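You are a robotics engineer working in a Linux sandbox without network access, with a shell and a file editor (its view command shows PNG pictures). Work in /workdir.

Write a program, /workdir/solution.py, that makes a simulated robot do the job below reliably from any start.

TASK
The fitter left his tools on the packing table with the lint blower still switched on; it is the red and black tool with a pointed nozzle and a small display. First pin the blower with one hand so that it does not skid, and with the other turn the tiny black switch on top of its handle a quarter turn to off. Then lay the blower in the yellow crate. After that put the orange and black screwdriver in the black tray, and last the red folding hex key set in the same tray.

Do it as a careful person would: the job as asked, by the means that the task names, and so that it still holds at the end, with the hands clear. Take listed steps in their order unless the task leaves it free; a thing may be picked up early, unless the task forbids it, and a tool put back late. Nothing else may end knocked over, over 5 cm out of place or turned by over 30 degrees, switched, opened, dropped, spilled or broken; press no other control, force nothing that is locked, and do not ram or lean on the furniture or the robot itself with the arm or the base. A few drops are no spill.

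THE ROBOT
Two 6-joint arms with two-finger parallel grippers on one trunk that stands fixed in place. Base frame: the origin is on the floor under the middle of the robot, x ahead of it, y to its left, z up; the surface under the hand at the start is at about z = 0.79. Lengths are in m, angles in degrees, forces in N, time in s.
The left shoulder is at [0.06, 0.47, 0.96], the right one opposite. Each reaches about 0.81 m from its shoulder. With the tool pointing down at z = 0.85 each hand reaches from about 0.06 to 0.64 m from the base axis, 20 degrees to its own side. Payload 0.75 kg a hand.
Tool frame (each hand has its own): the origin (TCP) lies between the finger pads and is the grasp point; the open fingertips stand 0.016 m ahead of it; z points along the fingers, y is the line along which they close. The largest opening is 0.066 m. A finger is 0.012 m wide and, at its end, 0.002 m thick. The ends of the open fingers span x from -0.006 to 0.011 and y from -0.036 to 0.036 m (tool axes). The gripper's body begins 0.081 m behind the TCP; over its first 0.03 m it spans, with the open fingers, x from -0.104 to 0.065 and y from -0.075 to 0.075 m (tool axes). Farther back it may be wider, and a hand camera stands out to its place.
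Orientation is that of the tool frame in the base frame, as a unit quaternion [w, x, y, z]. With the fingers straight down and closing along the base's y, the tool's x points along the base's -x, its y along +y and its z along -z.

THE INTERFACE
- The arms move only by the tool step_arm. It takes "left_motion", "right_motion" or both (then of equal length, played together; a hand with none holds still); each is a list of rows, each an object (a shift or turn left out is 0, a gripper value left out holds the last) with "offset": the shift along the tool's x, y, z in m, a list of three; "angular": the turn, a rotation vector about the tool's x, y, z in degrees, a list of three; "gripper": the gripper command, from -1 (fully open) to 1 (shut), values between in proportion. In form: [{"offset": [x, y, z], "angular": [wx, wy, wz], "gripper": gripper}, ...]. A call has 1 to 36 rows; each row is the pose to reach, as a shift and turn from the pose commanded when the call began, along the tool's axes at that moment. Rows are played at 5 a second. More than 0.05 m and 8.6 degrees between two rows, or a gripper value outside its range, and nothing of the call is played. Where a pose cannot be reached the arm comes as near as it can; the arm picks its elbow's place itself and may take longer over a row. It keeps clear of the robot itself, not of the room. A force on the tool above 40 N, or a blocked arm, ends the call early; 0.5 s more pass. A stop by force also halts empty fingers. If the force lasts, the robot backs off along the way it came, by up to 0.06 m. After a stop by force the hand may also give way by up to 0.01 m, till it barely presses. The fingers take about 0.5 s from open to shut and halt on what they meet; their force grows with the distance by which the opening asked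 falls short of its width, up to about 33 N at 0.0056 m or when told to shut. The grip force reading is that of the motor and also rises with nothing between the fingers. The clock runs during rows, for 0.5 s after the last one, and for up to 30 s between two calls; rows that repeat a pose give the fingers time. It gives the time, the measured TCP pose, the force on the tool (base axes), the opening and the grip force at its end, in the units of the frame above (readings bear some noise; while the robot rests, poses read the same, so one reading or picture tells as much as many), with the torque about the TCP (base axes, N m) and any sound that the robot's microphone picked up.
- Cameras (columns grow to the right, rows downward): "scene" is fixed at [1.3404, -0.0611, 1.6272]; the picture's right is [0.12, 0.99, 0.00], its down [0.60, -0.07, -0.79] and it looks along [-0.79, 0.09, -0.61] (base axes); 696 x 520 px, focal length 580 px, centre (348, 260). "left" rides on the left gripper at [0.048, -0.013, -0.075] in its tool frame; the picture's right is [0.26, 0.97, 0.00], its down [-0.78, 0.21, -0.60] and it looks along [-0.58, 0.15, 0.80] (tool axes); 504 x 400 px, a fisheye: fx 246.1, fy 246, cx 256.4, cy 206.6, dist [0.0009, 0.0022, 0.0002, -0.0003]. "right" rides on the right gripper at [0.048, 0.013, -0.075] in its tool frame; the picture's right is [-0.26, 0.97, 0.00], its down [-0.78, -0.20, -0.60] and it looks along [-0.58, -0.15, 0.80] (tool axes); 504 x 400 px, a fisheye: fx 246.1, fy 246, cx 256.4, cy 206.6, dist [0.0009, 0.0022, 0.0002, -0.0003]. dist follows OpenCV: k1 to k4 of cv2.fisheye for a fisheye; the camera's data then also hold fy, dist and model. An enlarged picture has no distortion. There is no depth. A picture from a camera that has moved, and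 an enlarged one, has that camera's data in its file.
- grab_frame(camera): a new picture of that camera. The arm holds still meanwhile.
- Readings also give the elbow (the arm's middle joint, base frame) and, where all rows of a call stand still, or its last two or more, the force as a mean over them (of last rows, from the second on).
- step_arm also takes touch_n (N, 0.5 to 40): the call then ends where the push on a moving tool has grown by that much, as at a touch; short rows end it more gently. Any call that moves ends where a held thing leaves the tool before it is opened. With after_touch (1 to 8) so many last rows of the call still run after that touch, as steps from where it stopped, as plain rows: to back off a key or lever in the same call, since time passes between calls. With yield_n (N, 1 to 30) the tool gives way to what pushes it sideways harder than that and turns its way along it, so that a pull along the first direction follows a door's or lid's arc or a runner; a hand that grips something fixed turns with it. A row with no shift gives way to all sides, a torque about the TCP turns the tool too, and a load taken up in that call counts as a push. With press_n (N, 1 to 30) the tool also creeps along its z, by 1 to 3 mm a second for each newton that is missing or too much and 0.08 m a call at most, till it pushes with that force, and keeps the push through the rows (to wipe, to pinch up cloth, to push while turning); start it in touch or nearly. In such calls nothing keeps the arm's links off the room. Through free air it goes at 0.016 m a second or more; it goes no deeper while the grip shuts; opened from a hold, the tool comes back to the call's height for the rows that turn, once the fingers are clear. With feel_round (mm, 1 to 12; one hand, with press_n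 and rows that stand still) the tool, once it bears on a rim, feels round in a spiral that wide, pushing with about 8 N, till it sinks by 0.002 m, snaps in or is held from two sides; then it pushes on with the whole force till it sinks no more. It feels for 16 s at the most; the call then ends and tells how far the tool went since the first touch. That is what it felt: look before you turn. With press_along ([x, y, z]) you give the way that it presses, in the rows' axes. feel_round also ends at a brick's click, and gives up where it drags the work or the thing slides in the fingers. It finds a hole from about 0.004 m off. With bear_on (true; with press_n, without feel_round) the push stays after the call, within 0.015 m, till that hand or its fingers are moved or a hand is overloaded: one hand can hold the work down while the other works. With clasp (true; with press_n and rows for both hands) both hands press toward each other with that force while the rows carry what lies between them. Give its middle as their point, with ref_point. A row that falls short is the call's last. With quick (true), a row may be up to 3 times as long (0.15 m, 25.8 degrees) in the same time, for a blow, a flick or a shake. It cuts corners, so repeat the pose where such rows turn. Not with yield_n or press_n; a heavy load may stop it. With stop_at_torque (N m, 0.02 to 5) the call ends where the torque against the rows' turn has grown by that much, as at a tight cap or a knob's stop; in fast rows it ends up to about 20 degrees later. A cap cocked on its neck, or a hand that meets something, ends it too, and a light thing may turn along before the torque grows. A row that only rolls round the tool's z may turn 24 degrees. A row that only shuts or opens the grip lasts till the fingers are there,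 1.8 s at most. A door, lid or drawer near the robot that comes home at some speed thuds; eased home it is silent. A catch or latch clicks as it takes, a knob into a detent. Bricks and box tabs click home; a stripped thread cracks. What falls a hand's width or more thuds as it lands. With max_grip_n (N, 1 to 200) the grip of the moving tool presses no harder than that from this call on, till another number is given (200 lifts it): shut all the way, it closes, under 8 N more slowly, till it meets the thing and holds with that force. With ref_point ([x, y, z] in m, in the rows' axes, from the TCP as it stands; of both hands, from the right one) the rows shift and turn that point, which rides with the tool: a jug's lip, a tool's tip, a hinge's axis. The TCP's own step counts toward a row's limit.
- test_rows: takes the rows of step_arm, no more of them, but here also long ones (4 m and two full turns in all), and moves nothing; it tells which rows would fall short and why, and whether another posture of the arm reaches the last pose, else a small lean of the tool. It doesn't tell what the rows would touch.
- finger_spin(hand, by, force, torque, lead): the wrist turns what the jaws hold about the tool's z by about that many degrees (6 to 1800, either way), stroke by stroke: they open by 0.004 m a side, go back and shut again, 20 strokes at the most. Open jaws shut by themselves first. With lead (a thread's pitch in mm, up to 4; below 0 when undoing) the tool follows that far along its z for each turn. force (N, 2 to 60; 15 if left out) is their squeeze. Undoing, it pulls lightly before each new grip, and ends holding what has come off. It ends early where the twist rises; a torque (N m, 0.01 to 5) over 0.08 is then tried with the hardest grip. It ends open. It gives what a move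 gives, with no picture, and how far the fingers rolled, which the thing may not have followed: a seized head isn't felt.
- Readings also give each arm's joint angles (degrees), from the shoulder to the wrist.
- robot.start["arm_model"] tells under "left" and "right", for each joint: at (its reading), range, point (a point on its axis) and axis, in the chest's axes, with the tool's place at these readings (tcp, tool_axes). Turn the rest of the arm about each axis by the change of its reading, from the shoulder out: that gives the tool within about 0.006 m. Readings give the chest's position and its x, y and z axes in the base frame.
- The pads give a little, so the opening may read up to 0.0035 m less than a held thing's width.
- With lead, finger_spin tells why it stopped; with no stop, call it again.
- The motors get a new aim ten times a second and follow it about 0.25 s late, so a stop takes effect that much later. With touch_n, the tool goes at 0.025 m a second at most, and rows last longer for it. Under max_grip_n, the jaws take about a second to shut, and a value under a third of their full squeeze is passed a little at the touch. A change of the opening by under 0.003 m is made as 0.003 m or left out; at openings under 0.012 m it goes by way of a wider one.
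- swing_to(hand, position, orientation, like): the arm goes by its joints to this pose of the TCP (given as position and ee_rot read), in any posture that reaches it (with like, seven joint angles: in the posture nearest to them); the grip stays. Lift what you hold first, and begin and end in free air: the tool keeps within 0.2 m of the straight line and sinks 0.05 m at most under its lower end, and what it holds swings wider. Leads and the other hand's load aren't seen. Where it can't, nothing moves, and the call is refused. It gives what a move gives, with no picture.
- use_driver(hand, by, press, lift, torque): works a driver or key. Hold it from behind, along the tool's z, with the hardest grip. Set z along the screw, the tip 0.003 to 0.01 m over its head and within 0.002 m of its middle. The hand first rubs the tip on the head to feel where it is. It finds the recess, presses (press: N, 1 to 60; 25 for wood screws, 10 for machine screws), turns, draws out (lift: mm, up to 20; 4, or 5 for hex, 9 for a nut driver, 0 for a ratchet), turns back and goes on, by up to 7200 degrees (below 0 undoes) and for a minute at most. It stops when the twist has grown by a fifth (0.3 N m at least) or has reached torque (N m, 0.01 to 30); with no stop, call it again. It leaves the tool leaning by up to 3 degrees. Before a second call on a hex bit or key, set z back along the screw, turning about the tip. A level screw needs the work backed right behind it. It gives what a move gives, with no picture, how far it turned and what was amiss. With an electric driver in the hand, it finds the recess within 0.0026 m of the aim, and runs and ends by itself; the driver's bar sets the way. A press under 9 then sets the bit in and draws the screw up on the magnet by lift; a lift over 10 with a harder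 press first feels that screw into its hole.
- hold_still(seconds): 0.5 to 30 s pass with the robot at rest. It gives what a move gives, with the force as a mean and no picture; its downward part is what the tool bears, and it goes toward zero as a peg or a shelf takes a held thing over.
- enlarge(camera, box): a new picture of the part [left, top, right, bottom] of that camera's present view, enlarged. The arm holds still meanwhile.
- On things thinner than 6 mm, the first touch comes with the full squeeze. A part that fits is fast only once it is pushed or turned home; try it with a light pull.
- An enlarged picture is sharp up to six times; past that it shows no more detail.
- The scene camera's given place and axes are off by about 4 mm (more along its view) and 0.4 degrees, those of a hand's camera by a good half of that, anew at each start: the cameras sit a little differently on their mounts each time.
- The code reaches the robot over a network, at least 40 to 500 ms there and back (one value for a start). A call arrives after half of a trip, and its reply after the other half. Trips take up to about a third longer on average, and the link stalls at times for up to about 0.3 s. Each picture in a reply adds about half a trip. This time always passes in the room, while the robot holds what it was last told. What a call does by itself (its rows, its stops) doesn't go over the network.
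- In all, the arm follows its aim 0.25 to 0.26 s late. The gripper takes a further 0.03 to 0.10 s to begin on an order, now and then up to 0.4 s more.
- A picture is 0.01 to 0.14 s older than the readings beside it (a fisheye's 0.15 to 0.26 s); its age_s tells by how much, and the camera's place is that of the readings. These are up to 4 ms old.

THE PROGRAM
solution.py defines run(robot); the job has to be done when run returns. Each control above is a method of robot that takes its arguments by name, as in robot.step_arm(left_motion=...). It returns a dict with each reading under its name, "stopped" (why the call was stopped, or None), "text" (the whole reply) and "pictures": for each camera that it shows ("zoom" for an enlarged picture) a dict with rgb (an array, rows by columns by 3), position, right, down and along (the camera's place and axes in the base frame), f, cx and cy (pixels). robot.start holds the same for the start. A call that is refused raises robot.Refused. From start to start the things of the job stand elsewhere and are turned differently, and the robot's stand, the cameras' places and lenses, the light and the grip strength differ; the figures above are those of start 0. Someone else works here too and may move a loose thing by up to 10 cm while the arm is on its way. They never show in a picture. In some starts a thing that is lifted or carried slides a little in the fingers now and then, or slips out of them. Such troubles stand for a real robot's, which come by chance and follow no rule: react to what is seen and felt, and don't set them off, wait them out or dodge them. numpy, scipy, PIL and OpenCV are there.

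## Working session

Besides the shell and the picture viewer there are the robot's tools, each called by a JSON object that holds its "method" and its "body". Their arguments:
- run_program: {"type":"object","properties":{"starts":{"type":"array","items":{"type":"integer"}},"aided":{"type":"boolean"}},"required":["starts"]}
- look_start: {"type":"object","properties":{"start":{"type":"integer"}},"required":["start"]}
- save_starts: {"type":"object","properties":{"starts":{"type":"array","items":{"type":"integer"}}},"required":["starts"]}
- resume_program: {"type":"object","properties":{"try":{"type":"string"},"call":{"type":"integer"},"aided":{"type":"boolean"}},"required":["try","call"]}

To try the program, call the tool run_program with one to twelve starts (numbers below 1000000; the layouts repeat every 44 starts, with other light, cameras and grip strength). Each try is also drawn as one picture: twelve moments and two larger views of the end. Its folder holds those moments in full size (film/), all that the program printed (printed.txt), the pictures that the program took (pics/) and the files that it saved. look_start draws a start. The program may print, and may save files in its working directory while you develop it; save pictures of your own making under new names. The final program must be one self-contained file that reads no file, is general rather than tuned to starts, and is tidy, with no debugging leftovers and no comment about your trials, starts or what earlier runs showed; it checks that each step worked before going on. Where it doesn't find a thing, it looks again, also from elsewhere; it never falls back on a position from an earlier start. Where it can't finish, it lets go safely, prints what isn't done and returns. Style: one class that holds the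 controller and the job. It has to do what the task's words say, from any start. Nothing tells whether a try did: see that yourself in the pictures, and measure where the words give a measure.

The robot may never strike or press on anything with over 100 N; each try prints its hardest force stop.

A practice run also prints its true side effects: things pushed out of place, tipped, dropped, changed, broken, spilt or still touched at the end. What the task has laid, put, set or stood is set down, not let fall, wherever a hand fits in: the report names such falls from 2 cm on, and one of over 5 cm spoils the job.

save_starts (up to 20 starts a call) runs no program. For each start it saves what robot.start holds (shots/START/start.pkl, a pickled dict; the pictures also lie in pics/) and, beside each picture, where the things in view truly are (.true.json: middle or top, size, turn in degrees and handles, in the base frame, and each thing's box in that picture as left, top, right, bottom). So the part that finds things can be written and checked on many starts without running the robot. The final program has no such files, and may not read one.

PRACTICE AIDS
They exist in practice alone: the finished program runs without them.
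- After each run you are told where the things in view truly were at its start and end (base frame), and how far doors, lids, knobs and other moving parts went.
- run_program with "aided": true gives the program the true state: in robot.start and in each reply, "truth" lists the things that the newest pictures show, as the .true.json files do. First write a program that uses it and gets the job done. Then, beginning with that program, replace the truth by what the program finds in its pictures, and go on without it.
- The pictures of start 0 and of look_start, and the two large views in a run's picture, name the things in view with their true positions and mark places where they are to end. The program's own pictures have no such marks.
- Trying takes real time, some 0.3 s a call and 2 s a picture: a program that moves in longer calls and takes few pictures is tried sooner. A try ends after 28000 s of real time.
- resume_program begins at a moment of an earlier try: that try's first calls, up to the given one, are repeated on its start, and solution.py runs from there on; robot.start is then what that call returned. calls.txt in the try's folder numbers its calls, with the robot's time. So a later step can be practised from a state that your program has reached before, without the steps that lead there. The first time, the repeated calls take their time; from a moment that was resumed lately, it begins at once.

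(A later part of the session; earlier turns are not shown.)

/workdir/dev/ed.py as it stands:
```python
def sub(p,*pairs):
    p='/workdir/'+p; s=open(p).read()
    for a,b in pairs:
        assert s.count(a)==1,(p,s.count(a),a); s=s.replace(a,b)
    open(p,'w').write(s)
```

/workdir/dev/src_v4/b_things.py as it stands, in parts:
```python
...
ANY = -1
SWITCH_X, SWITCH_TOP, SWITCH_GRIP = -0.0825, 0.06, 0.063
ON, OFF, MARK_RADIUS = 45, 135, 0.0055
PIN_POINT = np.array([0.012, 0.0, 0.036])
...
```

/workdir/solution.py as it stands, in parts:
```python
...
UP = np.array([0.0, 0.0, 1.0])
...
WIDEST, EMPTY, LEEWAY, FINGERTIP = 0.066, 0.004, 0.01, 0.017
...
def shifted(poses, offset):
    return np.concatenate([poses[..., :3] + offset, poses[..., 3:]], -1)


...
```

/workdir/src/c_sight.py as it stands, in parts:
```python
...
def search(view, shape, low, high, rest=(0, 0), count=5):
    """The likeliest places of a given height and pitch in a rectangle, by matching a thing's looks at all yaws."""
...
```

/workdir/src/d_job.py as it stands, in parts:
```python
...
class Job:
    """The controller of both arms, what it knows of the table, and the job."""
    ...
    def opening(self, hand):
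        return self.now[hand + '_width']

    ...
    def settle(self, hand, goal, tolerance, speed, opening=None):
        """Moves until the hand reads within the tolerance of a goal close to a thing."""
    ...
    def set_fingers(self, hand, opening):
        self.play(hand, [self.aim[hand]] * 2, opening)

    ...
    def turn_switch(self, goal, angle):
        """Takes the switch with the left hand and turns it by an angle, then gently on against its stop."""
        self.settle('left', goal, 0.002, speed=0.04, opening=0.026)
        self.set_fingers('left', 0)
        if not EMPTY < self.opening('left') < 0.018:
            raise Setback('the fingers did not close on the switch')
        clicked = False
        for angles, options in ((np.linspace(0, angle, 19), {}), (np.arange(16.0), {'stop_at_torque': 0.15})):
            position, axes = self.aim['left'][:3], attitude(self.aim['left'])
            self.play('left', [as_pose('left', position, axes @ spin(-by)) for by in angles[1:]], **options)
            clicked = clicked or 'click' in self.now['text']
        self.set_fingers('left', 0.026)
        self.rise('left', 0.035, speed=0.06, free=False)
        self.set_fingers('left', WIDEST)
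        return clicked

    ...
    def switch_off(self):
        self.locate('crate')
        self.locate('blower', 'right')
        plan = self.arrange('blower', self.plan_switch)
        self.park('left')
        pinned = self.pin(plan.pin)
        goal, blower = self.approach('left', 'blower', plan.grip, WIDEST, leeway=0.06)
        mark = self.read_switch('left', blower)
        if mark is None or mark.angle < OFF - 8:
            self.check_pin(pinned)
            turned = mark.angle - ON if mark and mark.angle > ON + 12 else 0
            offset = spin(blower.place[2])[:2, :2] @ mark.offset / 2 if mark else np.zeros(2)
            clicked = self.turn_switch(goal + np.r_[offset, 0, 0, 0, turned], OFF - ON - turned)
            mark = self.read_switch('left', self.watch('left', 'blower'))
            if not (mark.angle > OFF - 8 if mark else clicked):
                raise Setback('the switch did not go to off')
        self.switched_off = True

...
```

{"method": "run_program", "body": {"starts": [55,56,57,58,59], "aided": true}}

```text
start 55: the program ran to its end; ended at 289 s after 161 calls; force stops 0; side effects: none; picture: runs/026_start55/film.png
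truly, at the start (base frame, m): lint blower middle [0.509, -0.157, 0.807], turned -116.0 degrees; lint blower switch middle [0.544, -0.083, 0.835], turned to 90.0 degrees (shut 0.0, open 90.0); steamed yarn crate top [0.381, 0.302, 0.794], turned 80.0 degrees; cross screwdriver middle [0.279, -0.517, 0.805], turned -106.0 degrees; condensate tray top [0.593, -0.466, 0.794], turned 69.0 degrees; hex key set middle [0.661, -0.228, 0.804], turned 160.0 degrees; steamed yarn crate middle [0.381, 0.302, 0.84], turned 80.0 degrees; condensate tray middle [0.593, -0.466, 0.82], turned 69.0 degrees
truly, at the end (base frame, m): lint blower middle [0.397, 0.278, 0.811], turned -86.0 degrees; lint blower switch middle [0.391, 0.361, 0.839], turned to 0.0 degrees (shut 0.0, open 90.0); steamed yarn crate top [0.381, 0.302, 0.794], turned 80.0 degrees; cross screwdriver middle [0.566, -0.449, 0.809], turned 84.0 degrees; condensate tray top [0.593, -0.466, 0.794], turned 69.0 degrees; hex key set middle [0.641, -0.447, 0.808], turned -125.0 degrees; steamed yarn crate middle [0.381, 0.302, 0.84], turned 80.0 degrees
truly, parts that move: lint blower switch turns from 0 (shut) to 90 (open) degrees: 90 at the start, -0 to 90 on the way, 0 at the end
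Trying again: the hex key set slipped out of the right hand.
Done.
t289

start 56: the program ran to its end; ended at 246 s after 147 calls; force stops 0; side effects: none; picture: runs/026_start56/film.png
truly, at the start (base frame, m): lint blower middle [0.523, -0.142, 0.807], turned -83.0 degrees; lint blower switch middle [0.512, -0.06, 0.835], turned to 90.0 degrees (shut 0.0, open 90.0); steamed yarn crate top [0.466, 0.302, 0.794], turned 60.0 degrees; cross screwdriver middle [0.327, -0.42, 0.805], turned 65.0 degrees; condensate tray top [0.635, -0.604, 0.794], turned 171.0 degrees; hex key set middle [0.649, -0.372, 0.804], turned 11.0 degrees; steamed yarn crate middle [0.466, 0.302, 0.84], turned 60.0 degrees
truly, at the end (base frame, m): lint blower middle [0.474, 0.274, 0.811], turned -122.0 degrees; lint blower switch middle [0.518, 0.344, 0.839], turned to 2.6 degrees (shut 0.0, open 90.0); steamed yarn crate top [0.466, 0.302, 0.794], turned 60.0 degrees; cross screwdriver middle [0.63, -0.642, 0.809], turned -25.0 degrees; condensate tray top [0.636, -0.604, 0.794], turned 171.0 degrees; hex key set middle [0.673, -0.588, 0.808], turned -10.0 degrees; steamed yarn crate middle [0.466, 0.302, 0.84], turned 60.0 degrees
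truly, parts that move: lint blower switch turns from 0 (shut) to 90 (open) degrees: 90 at the start, 2.6 to 90 on the way, 2.6 at the end
Done.
t246

start 57: the program ran to its end; ended at 442 s after 201 calls; force stops 0; side effects: none; picture: runs/026_start57/film.png
truly, at the start (base frame, m): lint blower middle [0.505, -0.118, 0.807], turned -103.0 degrees; lint blower switch middle [0.524, -0.037, 0.835], turned to 90.0 degrees (shut 0.0, open 90.0); steamed yarn crate top [0.448, 0.282, 0.794], turned -136.0 degrees; cross screwdriver middle [0.367, -0.326, 0.805], turned -173.0 degrees; condensate tray top [0.52, -0.594, 0.794], turned 46.0 degrees; hex key set middle [0.579, -0.357, 0.804], turned 1.0 degrees; steamed yarn crate middle [0.448, 0.282, 0.84], turned -136.0 degrees
truly, at the end (base frame, m): lint blower middle [0.459, 0.251, 0.811], turned 28.0 degrees; lint blower switch middle [0.386, 0.213, 0.839], turned to 0.0 degrees (shut 0.0, open 90.0); steamed yarn crate top [0.448, 0.282, 0.794], turned -136.0 degrees; cross screwdriver middle [0.501, -0.59, 0.805], turned -146.0 degrees; condensate tray top [0.522, -0.608, 0.794], turned 45.0 degrees; hex key set middle [0.514, -0.646, 0.808], turned 31.0 degrees; steamed yarn crate middle [0.448, 0.282, 0.84], turned -136.0 degrees
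truly, parts that move: lint blower switch turns from 0 (shut) to 90 (open) degrees: 90 at the start, -0 to 90 on the way, 0 at the end
Trying again: the blower slipped out of the right hand.
Trying again: the screwdriver slipped out of the right hand.
Done.
t441

start 58: the program ran to its end; ended at 271 s after 125 calls; force stops 0; side effects: none; picture: runs/026_start58/film.png
truly, at the start (base frame, m): lint blower middle [0.355, 0.119, 0.807], turned -117.0 degrees; lint blower switch middle [0.393, 0.192, 0.835], turned to 90.0 degrees (shut 0.0, open 90.0); steamed yarn crate top [0.523, 0.489, 0.794], turned -90.0 degrees; cross screwdriver middle [0.281, -0.291, 0.805], turned -115.0 degrees; condensate tray top [0.594, -0.38, 0.794], turned 65.0 degrees; hex key set middle [0.515, -0.095, 0.804], turned 148.0 degrees; wax ring middle [0.65, 0.074, 0.798], turned -90.0 degrees
truly, at the end (base frame, m): lint blower middle [0.532, 0.476, 0.811], turned 92.0 degrees; lint blower switch middle [0.536, 0.394, 0.839], turned to 0.0 degrees (shut 0.0, open 90.0); steamed yarn crate top [0.523, 0.489, 0.794], turned -90.0 degrees; cross screwdriver middle [0.561, -0.369, 0.809], turned 80.0 degrees; condensate tray top [0.595, -0.38, 0.794], turned 65.0 degrees; hex key set middle [0.633, -0.354, 0.808], turned -114.0 degrees
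truly, parts that move: lint blower switch turns from 0 (shut) to 90 (open) degrees: 90 at the start, -0 to 90 on the way, 0 at the end
Done.
t270

start 59: the program ran to its end; ended at 284 s after 148 calls; force stops 0; side effects: none; picture: runs/026_start59/film.png
truly, at the start (base frame, m): lint blower middle [0.399, -0.14, 0.807], turned -89.0 degrees; lint blower switch middle [0.397, -0.058, 0.835], turned to 90.0 degrees (shut 0.0, open 90.0); steamed yarn crate top [0.485, 0.306, 0.794], turned -63.0 degrees; cross screwdriver middle [0.35, -0.556, 0.805], turned 97.0 degrees; condensate tray top [0.609, -0.662, 0.794], turned 104.0 degrees; hex key set middle [0.47, -0.379, 0.804], turned -163.0 degrees; steamed yarn crate middle [0.485, 0.306, 0.84], turned -63.0 degrees
truly, at the end (base frame, m): lint blower middle [0.507, 0.288, 0.811], turned -64.0 degrees; lint blower switch middle [0.471, 0.362, 0.839], turned to 0.0 degrees (shut 0.0, open 90.0); steamed yarn crate top [0.485, 0.306, 0.794], turned -63.0 degrees; cross screwdriver middle [0.572, -0.662, 0.809], turned -93.0 degrees; condensate tray top [0.61, -0.662, 0.794], turned 104.0 degrees; hex key set middle [0.637, -0.706, 0.808], turned 103.0 degrees; steamed yarn crate middle [0.485, 0.306, 0.84], turned -63.0 degrees
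truly, parts that move: lint blower switch turns from 0 (shut) to 90 (open) degrees: 90 at the start, -0 to 90 on the way, 0 at the end
Done.
t284
```

View /workdir/runs/026_start57/film.png

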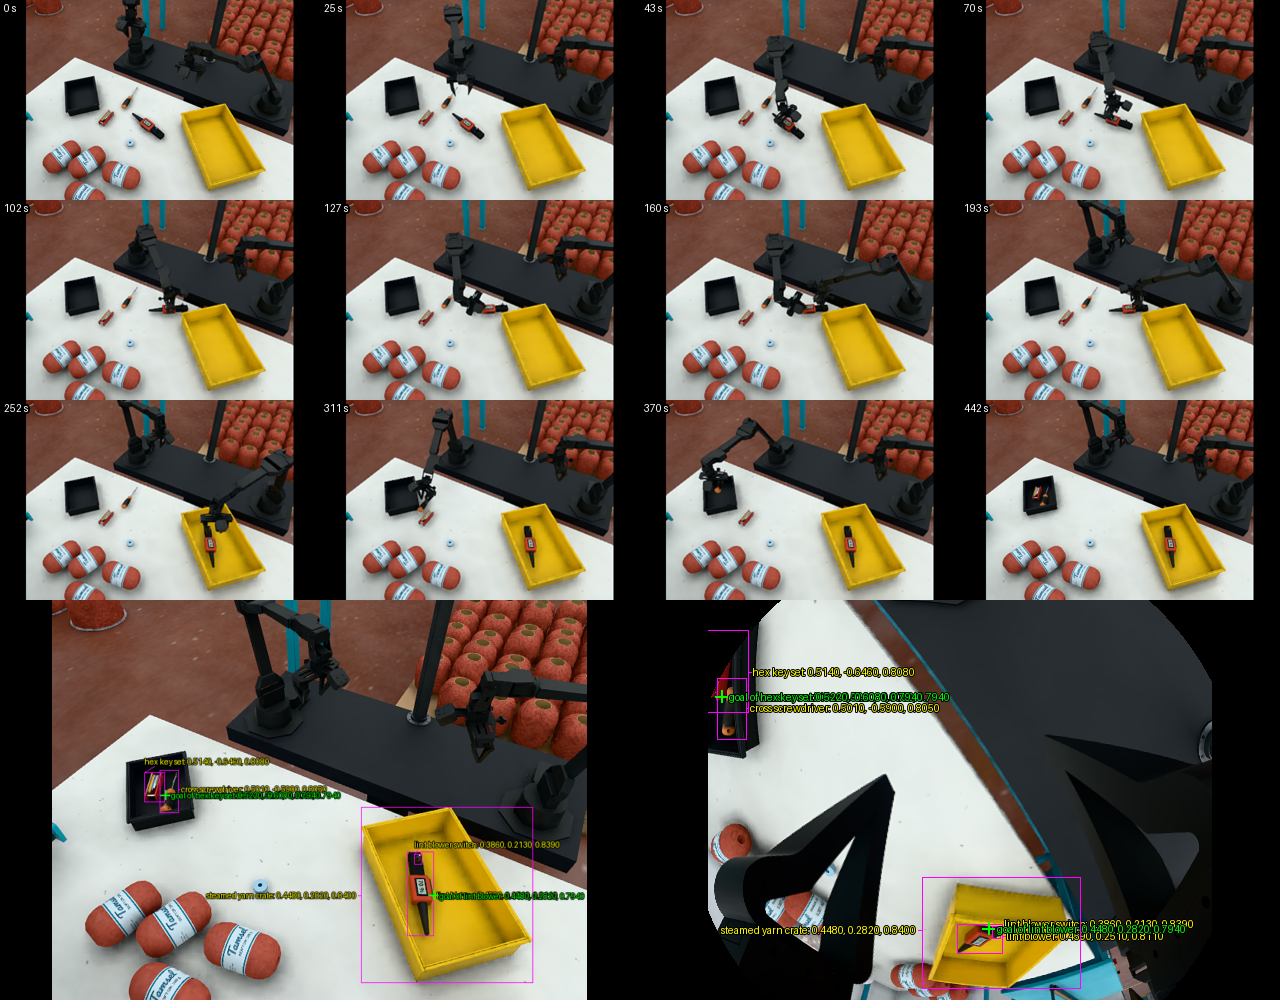

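```bash
cd /workdir && grep -n 'turn_switch\|read_switch' runs/026_start56/log.txt | cut -c1-200; echo; n=$(grep -n 'plan_transfer right screwdriver' runs/026_start57/log.txt | head -1 | cut -d: -f1); tail -n +$n runs/026_start57/log.txt | grep -v 'recognise.*\(crate\|blower\)' | cut -c1-165 | head -85
```

```text
49:   read_switch #52 c0.56 a45 [-0.7 0.1] truth 90.0
51:54 t88.5 switch_off/turn_switch/settle/move L 8 [296 18 848][-4 0 -191] F[3 -4 6] Tz-0.04 w26.0/0  err[-1.4 0.4 -1.0]
52:55 t89.6 switch_off/turn_switch/set_fingers L 2 [297 18 848][-4 0 -191] F[3 -4 7] Tz-0.01 w13.2/25 
53:56 t93.8 switch_off/turn_switch L 18 [296 17 848][-4 -0 -101] F[2 -4 6] Tz-0.13 w13.2/25 
54:57 t97.4 switch_off/turn_switch L 15 [297 17 848][-4 -0 -86] F[1 0 4] Tz-0.06 w13.2/25 
55:58 t98.5 switch_off/turn_switch/set_fingers L 2 [296 18 846][-4 -0 -86] F[-2 3 4] Tz0.01 w26.2/0 
56:59 t100.5 switch_off/turn_switch/rise/go/move L 7 [296 18 880][-4 -0 -86] F[0 1 -8] Tz-0.03 w26.2/0  err[0.1 0.2 -1.4]
57:60 t101.7 switch_off/turn_switch/set_fingers L 2 [297 18 882][-4 -0 -86] F[3 -5 -8] Tz-0.02 w66.0/0 
59:   read_switch #63 c0.60 a130 [1.3 -0.4] truth 3.9
89:   read_switch #93 c0.60 a135 [-3.1 -1.9] truth 2.6

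   plan_transfer right screwdriver 7.1 [-55 0 21][-0 -8 180]
121 t274.6 stow/pick/grasp/approach/travel/move R 7 [436 -307 912][-0 8 4] F[-13 -5 -2] Tz0.03 w56.1/0  err[-0.1 0.3 -0.6]
   recognise #122 screwdriver [366.3 -314.5 183.8 2.2] tilt[0.5 -0.2] m1.00 v0.86 err[-0.7 11.5 -3.2]
123 t278.0 stow/pick/grasp/approach/go/move R 8 [426 -311 850][-0 8 4] F[5 2 6] Tz0.01 w56.1/0  err[0.0 -0.1 -0.8]
   recognise #124 screwdriver [366.5 -316.5 183.6 3.3] tilt[0.7 -0.1] m1.00 v0.87 err[-0.5 9.5 -3.4]
   recognise #126 screwdriver [366.5 -316.7 183.7 3.3] tilt[0.9 -0.2] m0.99 v0.86 err[-0.5 9.3 -3.3]
127 t283.7 stow/pick/grasp/settle/move R 7 [421 -313 814][1 7 4] F[3 2 5] Tz0.01 w56.1/0  err[-0.3 0.4 -0.7]
128 t285.3 stow/pick/grasp/set_fingers R 2 [421 -313 813][1 7 4] F[5 1 6] Tz0.06 w31.3/33 
129 t287.9 stow/pick/move R 8 [422 -313 858][1 8 4] F[-0 -1 -10] Tz-0.03 w31.3/33  err[0.8 0.1 -0.6]
   review_hold #130 sag10 hold[-56 0 20][-0 -10 177] truetilt 9
131 t294.5 stow/carry/travel/move R 15 [497 -450 917][-3 9 17] F[-2 1 -0] Tz-0.03 w0.0/26 STOP the held thing left the tool; the commanded p
!! the screwdriver slipped out of the right hand
132 t295.7 recover/withdraw/swing R 0 [497 -450 915][-3 9 17] F[0 -0 5] Tz0.01 w0.0/25 
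133 t298.1 stow/locate/<genexpr>/look_at/travel/move R 7 [444 -468 988][-0 0 0] F[17 2 2] Tz0.03 w65.6/0  err[-0.4 0.1 -1.6]
   recognise #134 screwdriver [461.1 -434.2 187.0 4.3] tilt[0.9 -1.7] m0.89 v0.62 err[0.1 8.8 -5.0]
   recognise #135 screwdriver [462.1 -433.0 186.9 5.3] tilt[0.5 -1.3] m0.88 v0.62 err[1.1 10.0 -5.1]
   recognise #135 tray [515.4 -595.3 43.8 0.2] tilt[1.9 -1.4] m0.92 v0.85 err[-4.6 -0.3 -2.2]
   plan_transfer right screwdriver 47.9 [-55 0 21][9 21 156]
   plan_transfer left screwdriver 1000.0 
   plan_transfer right screwdriver 38.4 [-55 0 21][9 21 156]
136 t305.4 stow/arrange/pick/grasp/approach/travel/move R 8 [478 -412 915][-6 -21 -17] F[3 0 7] Tz-0.03 w44.5/0  err[0.2 2.4 0.4]
   recognise #137 screwdriver [460.4 -430.4 186.6 8.1] tilt[0.9 1.0] m0.97 v0.61 err[-0.6 12.6 -5.4]
   recognise #137 tray [511.8 -593.7 43.6 0.7] tilt[2.5 -1.2] m0.91 v0.66 err[-8.2 1.3 -2.4]
   recognise #137 hex key set [582.0 -353.6 -1.0 2.0] tilt[1.0 -1.1] m0.97 v0.59 err[3.0 3.4 -2.0]
138 t309.1 stow/arrange/pick/grasp/approach/go/move R 8 [503 -420 861][-6 -21 -18] F[-14 -2 2] Tz-0.12 w44.5/0  err[2.6 -0.3 4.1]
   recognise #139 screwdriver [459.7 -430.7 186.0 7.3] tilt[0.5 1.3] m0.97 v0.55 err[-1.3 12.3 -6.0]
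   recognise #141 screwdriver [459.8 -430.8 186.0 7.4] tilt[0.6 1.4] m0.97 v0.56 err[-1.2 12.2 -6.0]
   recognise #141 tray [510.4 -592.8 43.0 1.0] tilt[1.9 -1.2] m0.74 v0.45 err[-9.6 2.2 -3.0]
   recognise #141 hex key set [584.7 -354.4 -0.3 2.0] tilt[1.8 0.0] m0.96 v0.41 err[5.7 2.6 -1.3]
142 t314.7 stow/arrange/pick/grasp/settle/move R 4 [503 -421 855][-6 -20 -18] F[-14 -3 1] Tz0.08 w44.5/0  err[0.7 -0.1 1.1]
143 t317.1 stow/arrange/pick/grasp/settle/move R 7 [515 -425 820][-6 -20 -18] F[-12 -1 4] Tz-0.16 w44.5/0  err[0.8 0.0 0.3]
144 t318.7 stow/arrange/pick/grasp/set_fingers R 2 [518 -426 821][-6 -20 -18] F[-5 -1 5] Tz-0.07 w33.0/32 
145 t321.3 stow/arrange/pick/move R 8 [516 -425 865][-6 -20 -18] F[-2 -1 -10] Tz0.07 w33.0/32  err[-1.4 0.4 -1.3]
   review_hold #146 sag10 hold[-50 0 24][2 19 175] truetilt 118
147 t328.3 stow/arrange/put_aside/carry/travel/move R 11 [409 -400 865][-2 -19 -5] F[1 0 6] Tz-0.01 w33.0/32  err[-1.4 0.0 -1.9]
   review_hold #148 sag10 hold[-50 0 24][2 19 175] truetilt 118
149 t334.1 stow/arrange/put_aside/carry/travel/move R 7 [410 -400 856][-2 -18 -5] F[2 2 5] Tz-0.07 w33.0/33  err[-0.2 0.5 -0.3]
150 t335.9 stow/arrange/put_aside/set_down/go/move R 4 [410 -400 844][-2 -18 -5] F[2 2 7] Tz-0.11 w33.0/32  err[0.3 -0.1 0.3]
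151 t338.5 stow/arrange/put_aside/set_down/move R 8 [411 -401 820][-2 -19 -5] F[-3 1 16] Tz-0.05 w33.0/32  err[0.5 -0.8 2.4]
152 t340.0 stow/arrange/put_aside/set_down/set_fingers R 2 [410 -401 817][-2 -19 -5] F[2 2 7] Tz-0.14 w43.2/0 
153 t343.2 stow/arrange/put_aside/set_down/rise/go/move R 11 [408 -402 927][-2 -18 -5] F[-0 -1 -10] Tz0.05 w43.2/0  err[-1.9 -0.5 0.0]
154 t344.8 stow/arrange/put_aside/set_down/set_fingers R 2 [408 -401 927][-2 -18 -5] F[-0 1 -7] Tz0.02 w66.0/0 
   recognise #155 screwdriver [362.8 -393.8 180.4 6.3] tilt[0.8 0.5] m0.98 v0.81 err[1.8 13.2 -5.6]
   recognise #155 tray [511.4 -611.4 42.9 1.7] tilt[2.6 -1.1] m0.99 v0.79 err[-9.6 -3.4 -2.1]
   plan_transfer right screwdriver 7.1 [-55 0 21][-0 -8 180]
156 t349.2 stow/pick/grasp/approach/travel/move R 8 [431 -393 914][-0 7 0] F[-16 -2 -3] Tz0.01 w56.1/0  err[0.7 0.1 -1.2]
   recognise #157 screwdriver [361.7 -392.7 180.3 4.8] tilt[0.0 -0.4] m1.00 v0.86 err[0.7 14.3 -5.7]
158 t352.6 stow/pick/grasp/approach/go/move R 8 [422 -393 853][-0 7 0] F[4 0 6] Tz0.04 w56.1/0  err[0.1 -0.2 -0.6]
   recognise #159 screwdriver [361.6 -394.2 179.8 5.1] tilt[-0.5 0.1] m0.99 v0.87 err[0.6 12.8 -6.2]
   recognise #161 screwdriver [361.3 -394.4 179.9 5.1] tilt[-0.4 -0.3] m0.99 v0.86 err[0.3 12.6 -6.1]
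   recognise #161 tray [511.0 -610.1 42.2 0.5] tilt[1.4 -0.9] m1.00 v0.35 err[-10.0 -2.1 -2.8]
162 t358.2 stow/pick/grasp/settle/move R 7 [416 -395 816][-1 7 0] F[4 1 6] Tz0.05 w56.1/0  err[-0.2 -0.3 -0.2]
163 t360.3 stow/pick/grasp/set_fingers R 2 [416 -396 815][-1 7 -0] F[-4 -3 5] Tz0.00 w33.0/33 
164 t362.9 stow/pick/move R 8 [416 -396 857][-1 8 -1] F[-1 -0 -11] Tz-0.07 w33.0/33  err[-0.4 -0.1 -3.5]
   review_hold #165 sag10 hold[-55 0 21][-0 -7 178] truetilt 114
166 t369.7 stow/carry/travel/move R 13 [537 -562 945][-3 7 26] F[-21 4 -5] Tz-0.02 w32.6/32  err[-0.9 -0.5 -1.6]
   review_hold #167 sag10 hold[-55 0 21][-0 -6 178] truetilt 112
   recognise #168 tray [519.4 -607.3 43.3 0.5] tilt[2.1 -1.1] m1.00 v0.41 err[-1.6 0.7 -1.7]
169 t375.5 stow/carry/travel/move R 4 [546 -556 945][-3 6 27] F[-24 3 -6] Tz0.04 w32.6/32  err[0.0 1.0 -0.1]
170 t378.9 stow/set_down/go/move R 12 [545 -558 836][-3 6 26] F[1 1 4] Tz-0.04 w32.6/32  err[-0.9 -0.7 -0.7]
171 t381.4 stow/set_down/move R 8 [547 -559 819][-3 6 26] F[5 -2 16] Tz-0.05 w32.6/32  err[1.4 -1.6 8.1]
172 t383.0 stow/set_down/set_fingers R 2 [546 -558 812][-3 6 26] F[5 -2 5] Tz-0.03 w42.5/0 
173 t386.2 stow/set_down/rise/go/move R 11 [545 -557 919][-3 6 26] F[-3 0 -9] Tz-0.01 w42.5/0  err[-0.7 0.7 -2.8]
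174 t387.8 stow/set_down/set_fingers R 2 [546 -557 920][-3 6 26] F[-2 0 -9] Tz0.03 w65.6/0 
   recognise #175 screwdriver [498.2 -581.7 208.5 11.2] tilt[0.7 -0.9] m0.89 v0.79 err[-2.8 8.3 -5.5]
   recognise #175 tray [518.2 -605.3 43.0 0.1] tilt[1.3 -1.5] m1.00 v0.45 err[-3.8 2.7 -2.0]
   recognise #176 tray [518.2 -605.3 43.0 0.1] tilt[1.3 -1.5] m1.00 v0.45 err[-3.8 2.7 -2.0]
   recognise #176 screwdriver [498.3 -581.3 208.4 12.2] tilt[0.4 -0.7] m0.89 v0.79 err[-2.7 8.7 -5.6]
177 t392.9 stow/locate/<genexpr>/look_at/travel/move R 10 [527 -365 991][3 -15 13] F[16 3 3] Tz0.01 w65.6/0  err[-1.5 0.4 0.9]
   recognise #178 hex key set [582.2 -357.5 -0.9 2.7] tilt[3.1 -0.0] m0.97 v1.00 err[3.2 -0.5 -1.9]
   recognise #179 hex key set [582.7 -356.2 -0.9 3.1] tilt[2.7 0.1] m0.93 v1.00 err[3.7 0.8 -1.9]
   recognise #179 tray [510.6 -604.1 42.7 0.1] tilt[2.0 -0.8] m1.00 v0.53 err[-11.4 3.9 -2.3]
   plan_transfer right hex key set 2.4 [0 0 22][0 -15 0]
180 t397.7 stow/pick/grasp/approach/travel/move R 7 [556 -356 914][-0 -15 -1] F[-17 -5 -1] Tz-0.02 w59.5/0  err[0.1 -0.6 0.8]
   recognise #181 hex key set [581.0 -351.1 -1.2 3.9] tilt[0.5 0.5] m0.97 v1.00 err[2.0 5.9 -2.2]
   recognise #181 tray [510.3 -603.7 43.1 -0.0] tilt[2.2 -1.4] m1.00 v0.29 err[-11.7 4.3 -1.9]
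182 t401.0 stow/pick/grasp/approach/go/move R 7 [571 -352 854][0 -15 -2] F[-18 -4 2] Tz0.04 w59.5/0  err[-0.1 -0.5 0.2]
   recognise #183 hex key set [578.8 -353.3 -1.5 3.5] tilt[0.4 -0.1] m0.96 v1.00 err[-0.2 3.7 -2.5]
   recognise #185 hex key set [578.8 -353.3 -1.5 3.5] tilt[0.4 -0.1] m0.96 v1.00 err[-0.2 3.7 -2.5]
186 t406.8 stow/pick/grasp/settle/move R 8 [580 -354 816][-0 -15 -1] F[-16 -4 4] Tz-0.04 w59.5/0  err[1.1 -0.6 0.4]
187 t408.3 stow/pick/grasp/set_fingers R 2 [581 -354 816][0 -15 -2] F[-19 -5 1] Tz-0.01 w35.4/33 
188 t410.9 stow/pick/move R 8 [581 -354 858][-0 -15 -2] F[-2 0 -12] Tz0.02 w35.4/33  err[-0.4 0.1 -3.5]
   review_hold #189 sag10 hold[2 0 23][-0 -14 -1] truetilt 0
190 t417.5 stow/carry/travel/move R 16 [503 -644 944][6 -12 27] F[-16 8 -5] Tz-0.08 w35.4/33  err[-0.1 0.8 -2.2]
   review_hold #191 sag10 hold[3 0 26][-0 -14 -0] truetilt 2
```

```bash
cd /workdir/dev && cat > g3.py <<'EOF'
import glob,re,collections
import numpy as np
R=[]
for d in sorted(glob.glob('/workdir/runs/0[12]*')):
    if int(d.split('/')[-1][:3])<12: continue
    try: T=open(d+'/log.txt').read()
    except: continue
    for m in re.finditer(r'turn_switch/set_fingers L 2 \[.*\]\[\S+ \S+ (\S+)\] F.* w(\S+)/(\d+).*\n.*turn_switch L 18 \[.*\]\[\S+ \S+ (\S+)\] F.*Tz(\S+) w(\S+)/(.*)\n.*turn_switch L 15 \[.*\]\[\S+ \S+ (\S+)\] F.*Tz(\S+) w(\S+)/(.*)\n(?:.*\n){3,6}?.*read_switch #\d+ (?:c\S+ a)?(\w+).*truth (\S+)',T):
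        g=m.groups()
        R.append((d.split('/')[-1],float(g[1]),int(g[2]),float(g[7])-float(g[0]),'STOP' in g[10],'click' in g[6],'click' in g[10],g[11],float(g[12]),float(g[4]),float(g[8])))
print(len(R))
print('mark',collections.Counter((r[7],r[8]>0.5) for r in R))
print('stop',collections.Counter(r[4] for r in R),'click',collections.Counter((r[5],r[6]) for r in R))
print('total turn stop',np.percentile([r[3] for r in R if r[4]] or [0],[0,25,50,75,100]),'nostop',np.percentile([r[3] for r in R if not r[4]],[0,25,50,75,100]))
print('w',np.percentile([r[1] for r in R],[0,10,25,50,75,90,100]),'f',np.percentile([r[2] for r in R],[0,50,100]))
print('Tz1',np.percentile([r[9] for r in R],[0,10,50,90,100]),'Tz2',np.percentile([r[10] for r in R],[0,10,50,90,100]))
for r in R:
    if r[8]>0.05 or r[1]>12.5: print(r)
EOF
python g3.py | head -30
```

```text
75
mark Counter({('135', False): 73, ('140', False): 1, ('130', True): 1})
stop Counter({True: 62, False: 13}) click Counter({(True, False): 57, (False, True): 17, (False, False): 1})
total turn stop [ 91.  92.  93.  95. 102.] nostop [103. 103. 104. 104. 105.]
w [ 8.3   8.34  8.4   8.5   8.6   8.7  13.3 ] f [20. 32. 34.]
Tz1 [-0.29  -0.21  -0.07  -0.014  0.02 ] Tz2 [-0.43  -0.308 -0.03   0.04   0.09 ]
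('015_start2', 8.5, 33, 92.0, True, True, False, '135', 0.1, -0.06, -0.01)
('021_start3', 8.5, 34, 91.0, True, True, False, '135', 0.1, 0.0, 0.08)
('021_start38', 13.3, 34, 105.0, False, True, False, '135', 0.0, -0.01, -0.18)
('026_start56', 13.2, 25, 105.0, False, False, False, '130', 3.9, -0.13, -0.06)
```

```bash
cd /workdir && sed -n 44,52p runs/026_start56/log.txt | cut -c1-170; grep -B7 -A1 'turn_switch/set_fingers L 2.*w13' runs/021_start38/log.txt | cut -c1-170; ls runs/026_start56/pics | sed -n 18,34p | tr '\n' ' '; ls runs/026_start56/film | tr '\n' ' '; cd dev; python - <<'EOF'
import glob,re
import numpy as np
R=[]
for d in sorted(glob.glob('/workdir/runs/0[12]*')):
    if int(d.split('/')[-1][:3])<12: continue
    try: T=open(d+'/log.txt').read()
    except: continue
    m=re.search(r'turn_switch/set_fingers L 2 \[\S+ \S+ (\S+)\].* w(\S+)/',T)
    if m: R.append((float(m.group(1)),float(m.group(2))))
print(sorted(R)[:14]); print(np.percentile([r[0] for r in R],[0,10,50,90,100]))
EOF
```

```text
45 t77.3 switch_off/approach/travel/move L 23 [300 30 942][0 0 -196] F[-9 16 -2] Tz0.02 w66.0/0  err[-1.0 0.4 -0.7]
   recognise #46 blower [342.3 -52.3 302.8 -6.5] tilt[-4.5 1.0] m0.90 v0.54 err[-2.7 -5.3 4.8]
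47 t79.5 switch_off/approach/go/move L 7 [298 21 882][-4 1 -192] F[2 -4 7] Tz-0.10 w66.0/0  err[-0.3 1.3 -3.0]
   recognise #48 blower [344.5 -51.2 304.6 -4.0] tilt[-3.8 0.3] m0.86 v0.54 err[-0.5 -4.2 6.6]
   recognise #50 blower [344.5 -51.1 304.6 -3.9] tilt[-3.9 0.3] m0.90 v0.53 err[-0.5 -4.1 6.6]
   read_switch #52 c0.56 a45 [-0.7 0.1] truth 90.0
   recognise #53 blower [340.2 -42.3 299.0 -8.2] tilt[-1.8 -2.7] m0.89 v0.57 err[-4.8 4.7 1.0]
54 t88.5 switch_off/turn_switch/settle/move L 8 [296 18 848][-4 0 -191] F[3 -4 6] Tz-0.04 w26.0/0  err[-1.4 0.4 -1.0]
55 t89.6 switch_off/turn_switch/set_fingers L 2 [297 18 848][-4 0 -191] F[3 -4 7] Tz-0.01 w13.2/25 
   recognise #26 blower [491.2 -43.3 313.7 1.2] tilt[1.1 2.6] m0.88 v0.74 err[3.2 -1.3 -1.3]
27 t58.4 switch_off/approach/go/move L 8 [430 22 889][-6 -4 -181] F[2 -2 5] Tz-0.01 w66.0/0  err[-2.1 1.4 -2.8]
   recognise #28 blower [488.5 -40.3 314.2 -4.5] tilt[-0.7 1.3] m0.94 v0.75 err[0.5 1.7 -0.8]
   recognise #30 blower [488.1 -39.9 314.3 -5.2] tilt[-1.1 1.1] m0.94 v0.75 err[0.1 2.1 -0.7]
   read_switch #32 c0.57 a45 [0.3 -1.5] truth 90.0
   recognise #33 blower [487.9 -44.3 313.5 10.6] tilt[1.0 -2.8] m0.93 v0.45 err[-0.1 -2.3 -1.5]
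34 t67.4 switch_off/turn_switch/settle/move L 9 [430 20 846][-5 -2 -181] F[-12 15 2] Tz-0.07 w25.8/0  err[0.1 1.3 -1.5]
35 t69.0 switch_off/turn_switch/set_fingers L 2 [430 20 845][-5 -2 -181] F[-21 24 -1] Tz-0.01 w13.3/34 
36 t73.7 switch_off/turn_switch L 18 [430 19 845][-5 -2 -91] F[-20 25 1] Tz-0.01 w13.3/34  heard: click
010_left.png 015_right.json 015_right.png 016_right.json 016_right.png 018_right.json 018_right.png 021_right.json 021_right.png 023_right.json 023_right.png 029_right.json 029_right.png 032_right.json 032_right.png 041_right.json 041_right.png 00_0s.png 01_14s.png 02_33s.png 03_53s.png 04_72s.png 05_88s.png 06_100s.png 07_121s.png 08_147s.png 09_176s.png 10_213s.png 11_246s.png [(845.0, 8.5), (845.0, 8.6), (845.0, 8.7), (845.0, 13.3), (846.0, 8.6), (846.0, 11.5), (847.0, 8.6), (847.0, 8.7), (848.0, 8.3), (848.0, 8.3), (848.0, 8.4), (848.0, 8.5), (848.0, 8.5), (848.0, 8.5)]
[845.  847.4 850.  854.  856. ]
```

```bash
cd /workdir/dev && python - <<'EOF'
from ed import sub
sub('src/b_things.py',
("SWITCH_X, SWITCH_TOP, SWITCH_GRIP = -0.0825, 0.06, 0.063\n","SWITCH_X, SWITCH_TOP, SWITCH_GRIP, SWITCH_BLADE = -0.0825, 0.06, 0.063, 0.0105\n"))
sub('src/d_job.py',
("""        self.set_fingers('left', 0)
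        if not EMPTY < self.opening('left') < 0.018:
""","""        self.set_fingers('left', 0)
        if self.opening('left') > SWITCH_BLADE:
            self.set_fingers('left', 0.026)
            self.settle('left', shifted(goal, 0.005 * UP), 0.002, speed=0.04)
            self.set_fingers('left', 0)
        if not EMPTY < self.opening('left') < 0.018:
"""),
("""        \"\"\"Takes the switch with the left hand and turns it by an angle, then gently on against its stop.\"\"\"
""","""        \"\"\"Takes the switch with the left hand, higher up if it feels too wide for its blade, and turns it by an
        angle, then gently on against its stop. Tells whether it clicked.\"\"\"
"""),
("        if mark is None or mark.angle < OFF - 8:\n","        if mark is None or mark.angle < OFF:\n"),
("""            if not (mark.angle > OFF - 8 if mark else clicked):
""","""            self.regrips['switch'] += 1
            leeway = 5 if clicked or self.regrips['switch'] > 1 else 0
            if not (mark.angle >= OFF - leeway if mark else clicked):
"""),
)
EOF
cd .. && ./build.sh && cat >> solution.py <<'EOF'
_ts=Job.turn_switch
def _ts2(self,goal,angle):
    if not self.regrips['switch']:
        goal=goal.copy(); goal[2]=0.843; angle-=24
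    return _ts(self,goal,angle)
Job.turn_switch=_ts2
Job.undone=lambda self: [] if self.switched_off else [('s',self.switch_off)]
EOF
```

```text
1429 solution.py
```

{"method": "run_program", "body": {"starts": [56,38,48], "aided": true}}

```text
start 56: the program ran to its end; ended at 184 s after 111 calls; force stops 0; side effects: none; picture: runs/027_start56/film.png
truly, at the start (base frame, m): lint blower middle [0.523, -0.142, 0.807], turned -83.0 degrees; lint blower switch middle [0.512, -0.06, 0.835], turned to 90.0 degrees (shut 0.0, open 90.0); steamed yarn crate top [0.466, 0.302, 0.794], turned 60.0 degrees; cross screwdriver middle [0.327, -0.42, 0.805], turned 65.0 degrees; condensate tray top [0.635, -0.604, 0.794], turned 171.0 degrees; hex key set middle [0.649, -0.372, 0.804], turned 11.0 degrees; steamed yarn crate middle [0.466, 0.302, 0.84], turned 60.0 degrees
truly, at the end (base frame, m): lint blower middle [0.345, -0.046, 0.807], turned -61.0 degrees; lint blower switch middle [0.305, 0.027, 0.835], turned to 0.0 degrees (shut 0.0, open 90.0); steamed yarn crate top [0.466, 0.302, 0.794], turned 60.0 degrees; cross screwdriver middle [0.327, -0.42, 0.805], turned 65.0 degrees; condensate tray top [0.635, -0.604, 0.794], turned 171.0 degrees; hex key set middle [0.649, -0.372, 0.804], turned 11.0 degrees; steamed yarn crate middle [0.466, 0.302, 0.84], turned 60.0 degrees
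truly, parts that move: lint blower switch turns from 0 (shut) to 90 (open) degrees: 90 at the start, 0 to 90 on the way, 0 at the end
Trying again: the switch did not go to off.
Done.
t184

start 38: the program ran to its end; ended at 196 s after 91 calls; force stops 0; side effects: none; picture: runs/027_start38/film.png
truly, at the start (base frame, m): lint blower middle [0.488, -0.043, 0.807], turned -45.0 degrees; lint blower switch middle [0.429, 0.016, 0.835], turned to 90.0 degrees (shut 0.0, open 90.0); steamed yarn crate top [0.446, 0.32, 0.794], turned -150.0 degrees; cross screwdriver middle [0.366, -0.232, 0.805], turned -26.0 degrees; condensate tray top [0.648, -0.54, 0.794], turned -174.0 degrees; hex key set middle [0.666, -0.219, 0.804], turned -151.0 degrees; steamed yarn crate middle [0.446, 0.32, 0.84], turned -150.0 degrees
truly, at the end (base frame, m): lint blower middle [0.489, -0.043, 0.807], turned -38.0 degrees; lint blower switch middle [0.424, 0.008, 0.835], turned to 0.0 degrees (shut 0.0, open 90.0); steamed yarn crate top [0.446, 0.32, 0.794], turned -150.0 degrees; cross screwdriver middle [0.366, -0.232, 0.805], turned -26.0 degrees; condensate tray top [0.648, -0.54, 0.794], turned -174.0 degrees; hex key set middle [0.666, -0.219, 0.804], turned -151.0 degrees; steamed yarn crate middle [0.446, 0.32, 0.84], turned -150.0 degrees
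truly, parts that move: lint blower switch turns from 0 (shut) to 90 (open) degrees: 90 at the start, -0 to 90 on the way, 0 at the end
Trying again: the switch did not go to off.
Done.
t196

start 48: the program ran to its end; ended at 146 s after 90 calls; force stops 0; side effects: none; picture: runs/027_start48/film.png
truly, at the start (base frame, m): lint blower middle [0.419, -0.025, 0.807], turned -103.0 degrees; lint blower switch middle [0.437, 0.056, 0.835], turned to 90.0 degrees (shut 0.0, open 90.0); steamed yarn crate top [0.45, 0.311, 0.794], turned -174.0 degrees; cross screwdriver middle [0.316, -0.302, 0.805], turned -54.0 degrees; condensate tray top [0.463, -0.53, 0.794], turned -173.0 degrees; hex key set middle [0.485, -0.312, 0.804], turned 31.0 degrees; steamed yarn crate middle [0.45, 0.311, 0.84], turned -174.0 degrees
truly, at the end (base frame, m): lint blower middle [0.42, -0.02, 0.807], turned -101.0 degrees; lint blower switch middle [0.436, 0.061, 0.835], turned to 0.0 degrees (shut 0.0, open 90.0); steamed yarn crate top [0.45, 0.311, 0.794], turned -174.0 degrees; cross screwdriver middle [0.316, -0.302, 0.805], turned -54.0 degrees; condensate tray top [0.463, -0.53, 0.794], turned -173.0 degrees; hex key set middle [0.485, -0.312, 0.804], turned 31.0 degrees; steamed yarn crate middle [0.45, 0.311, 0.84], turned -174.0 degrees
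truly, parts that move: lint blower switch turns from 0 (shut) to 90 (open) degrees: 90 at the start, -0 to 90 on the way, 0 at the end
Trying again: the switch did not go to off.
Done.
t146
```

```bash
cd /workdir && for s in 56 38 48; do echo == $s; grep 'turn_switch\|read_switch\|!!' runs/027_start$s/log.txt | grep -v 'rise\|w26.\|w6[56]' | sed 's/switch_off.turn_switch//' | cut -c1-130; done
```

```text
== 56
   read_switch #52 c0.56 a45 [-1.1 -0.1] truth 90.0
55 t89.8 /set_fingers L 2 [296 19 842][-4 0 -190] F[3 -3 9] Tz-0.06 w13.4/25 
58 t93.6 /set_fingers L 2 [297 18 849][-4 0 -190] F[5 -11 -2] Tz-0.01 w13.2/25 
59 t97.7  L 18 [298 18 849][-4 0 -125] F[-0 -0 -3] Tz-0.05 w13.2/26 
60 t102.5  L 15 [298 18 849][-4 0 -110] F[-3 5 -6] Tz-0.10 w13.2/26 
   read_switch #66 c0.60 a125 [1.2 0.7] truth 10.4
!! the switch did not go to off
   read_switch #90 c0.59 a125 [0.8 -0.1] truth 10.4
93 t154.0 /set_fingers L 2 [298 19 847][-5 0 -109] F[2 -5 6] Tz0.01 w13.2/25 
97 t159.3 /set_fingers L 2 [298 19 855][-5 0 -110] F[8 -18 0] Tz-0.07 w8.6/26 
98 t163.4  L 18 [298 19 855][-5 0 -100] F[6 -10 1] Tz-0.05 w8.6/25  heard: click
99 t164.7  L 15 [298 19 855][-5 1 -99] F[1 -2 -1] Tz0.01 w8.6/25 STOP the torque grew by the amount asked; the comm
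100 t165.8 /set_fingers L 2 [298 19 855][-5 0 -99] F[0 -1 0] Tz0.09 w25.5/0 
   read_switch #105 c0.63 a135 [0.3 0.1] truth 0.0
== 38
   read_switch #32 c0.60 a45 [0.1 -1.1] truth 90.0
34 t68.5 /settle/move L 9 [432 18 844][-5 -3 -181] F[-19 23 -0] Tz-0.08 w25.8/0  err[1.8 0.1 0.5]
35 t70.2 /set_fingers L 2 [432 18 843][-5 -3 -180] F[-15 17 1] Tz0.06 w13.3/33 
38 t75.9 /set_fingers L 2 [431 18 846][-5 -3 -181] F[22 -26 -0] Tz-0.03 w13.3/33 
39 t80.5  L 18 [428 18 846][-5 -2 -116] F[8 -11 0] Tz-0.10 w13.3/32 
40 t84.5  L 15 [428 18 848][-5 -2 -100] F[4 -6 1] Tz-0.09 w13.3/33 
   read_switch #46 c0.56 a125 [3.2 -1.1] truth 11.8
!! the switch did not go to off
   read_switch #70 c0.58 a130 [1.3 -0.8] truth 11.8
72 t152.9 /settle/move L 25 [430 11 846][-6 -3 -92] F[-6 8 3] Tz-0.06 w25.8/0  err[0.6 0.8 -1.8]
73 t154.5 /set_fingers L 2 [429 11 846][-6 -3 -92] F[-3 4 3] Tz-0.02 w13.3/33 
77 t162.0 /set_fingers L 2 [429 11 854][-6 -4 -92] F[18 -21 0] Tz-0.03 w9.2/33 
78 t166.7  L 18 [429 11 854][-6 -4 -87] F[10 -12 -1] Tz-0.14 w8.8/33  heard: click
79 t170.5  L 15 [426 9 854][-6 -3 -82] F[9 -10 2] Tz-0.14 w8.8/34 STOP the torque grew by the amount asked; the comm
80 t172.5 /set_fingers L 2 [426 9 854][-6 -3 -82] F[9 -11 2] Tz0.01 w25.8/0 
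   read_switch #85 c0.56 a135 [2.5 -0.5] truth 0.0
== 48
   read_switch #32 c0.60 a45 [-0.7 -0.5] truth 90.0
34 t50.0 /settle/move L 11 [433 58 844][-0 0 -57] F[2 -3 5] Tz0.05 w25.8/0  err[-2.5 1.5 0.7]
35 t51.4 /settle/move L 4 [434 58 840][0 0 -57] F[-16 18 0] Tz0.06 w25.8/0  err[-1.7 1.5 -2.5]
36 t53.0 /settle/move L 5 [435 57 841][-0 0 -57] F[-3 3 -7] Tz0.03 w25.8/0  err[-0.2 0.8 -2.3]
37 t54.2 /set_fingers L 2 [435 57 841][-0 -0 -57] F[11 -12 -0] Tz0.04 w12.6/28 
38 t55.5 /set_fingers L 2 [435 57 841][-0 -0 -57] F[-1 1 -7] Tz0.05 w25.8/0 
39 t56.9 /settle/move L 4 [435 58 844][-0 0 -57] F[-1 1 -8] Tz-0.04 w25.8/0  err[-0.2 1.3 -4.3]
40 t58.3 /settle/move L 4 [436 57 848][-0 -0 -57] F[-1 1 -8] Tz-0.02 w25.8/0  err[0.5 0.5 0.3]
41 t59.5 /set_fingers L 2 [436 57 848][-0 -0 -57] F[12 -12 0] Tz-0.01 w8.5/28 
42 t63.8  L 18 [433 54 849][-1 0 9] F[-6 5 -4] Tz-0.04 w8.5/28 
43 t67.4  L 15 [433 54 851][-1 0 24] F[-4 1 -9] Tz-0.10 w8.5/28 
   read_switch #49 c0.57 a125 [-0.2 -0.5] truth 10.4
!! the switch did not go to off
   read_switch #73 c0.57 a125 [0.6 -0.5] truth 10.4
75 t118.1 /settle/move L 24 [435 59 852][-0 0 23] F[-16 17 -0] Tz-0.01 w25.8/0  err[-1.1 0.3 -2.4]
76 t119.4 /set_fingers L 2 [435 58 852][-0 0 23] F[-10 12 1] Tz0.01 w8.5/28 
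77 t123.6  L 18 [435 58 852][-0 0 33] F[-5 5 4] Tz-0.02 w8.5/28  heard: click
78 t125.3  L 15 [435 58 852][-1 0 36] F[-2 3 2] Tz0.01 w8.5/27 STOP the torque grew by the amount asked; the comm
   read_switch #84 c0.57 a135 [-0.5 -0.9] truth 0.0
```

```bash
cd /workdir/dev && python - <<'EOF'
from ed import sub
sub('src/b_things.py',("-0.0825, 0.06, 0.063, 0.0105","-0.0825, 0.06, 0.064, 0.0105"))
sub('src/d_job.py',("shifted(goal, 0.005 * UP), 0.002, speed=0.04)","shifted(goal, 0.006 * UP), 0.002, speed=0.04)"))
EOF
cd .. && ./build.sh final && awk 'length>120{print FILENAME": "FNR": "length}' solution.py; tail -5 solution.py; grep -c 'DEV\|truth' solution.py; md5sum solution.py; cp solution.py dev/final_v1.py
```

```text
1363 solution.py
        self.finish()


def run(robot):
    Job(robot).run()
0
f99ccbae11606e3aafa8e2a7ee798d42  solution.py
```

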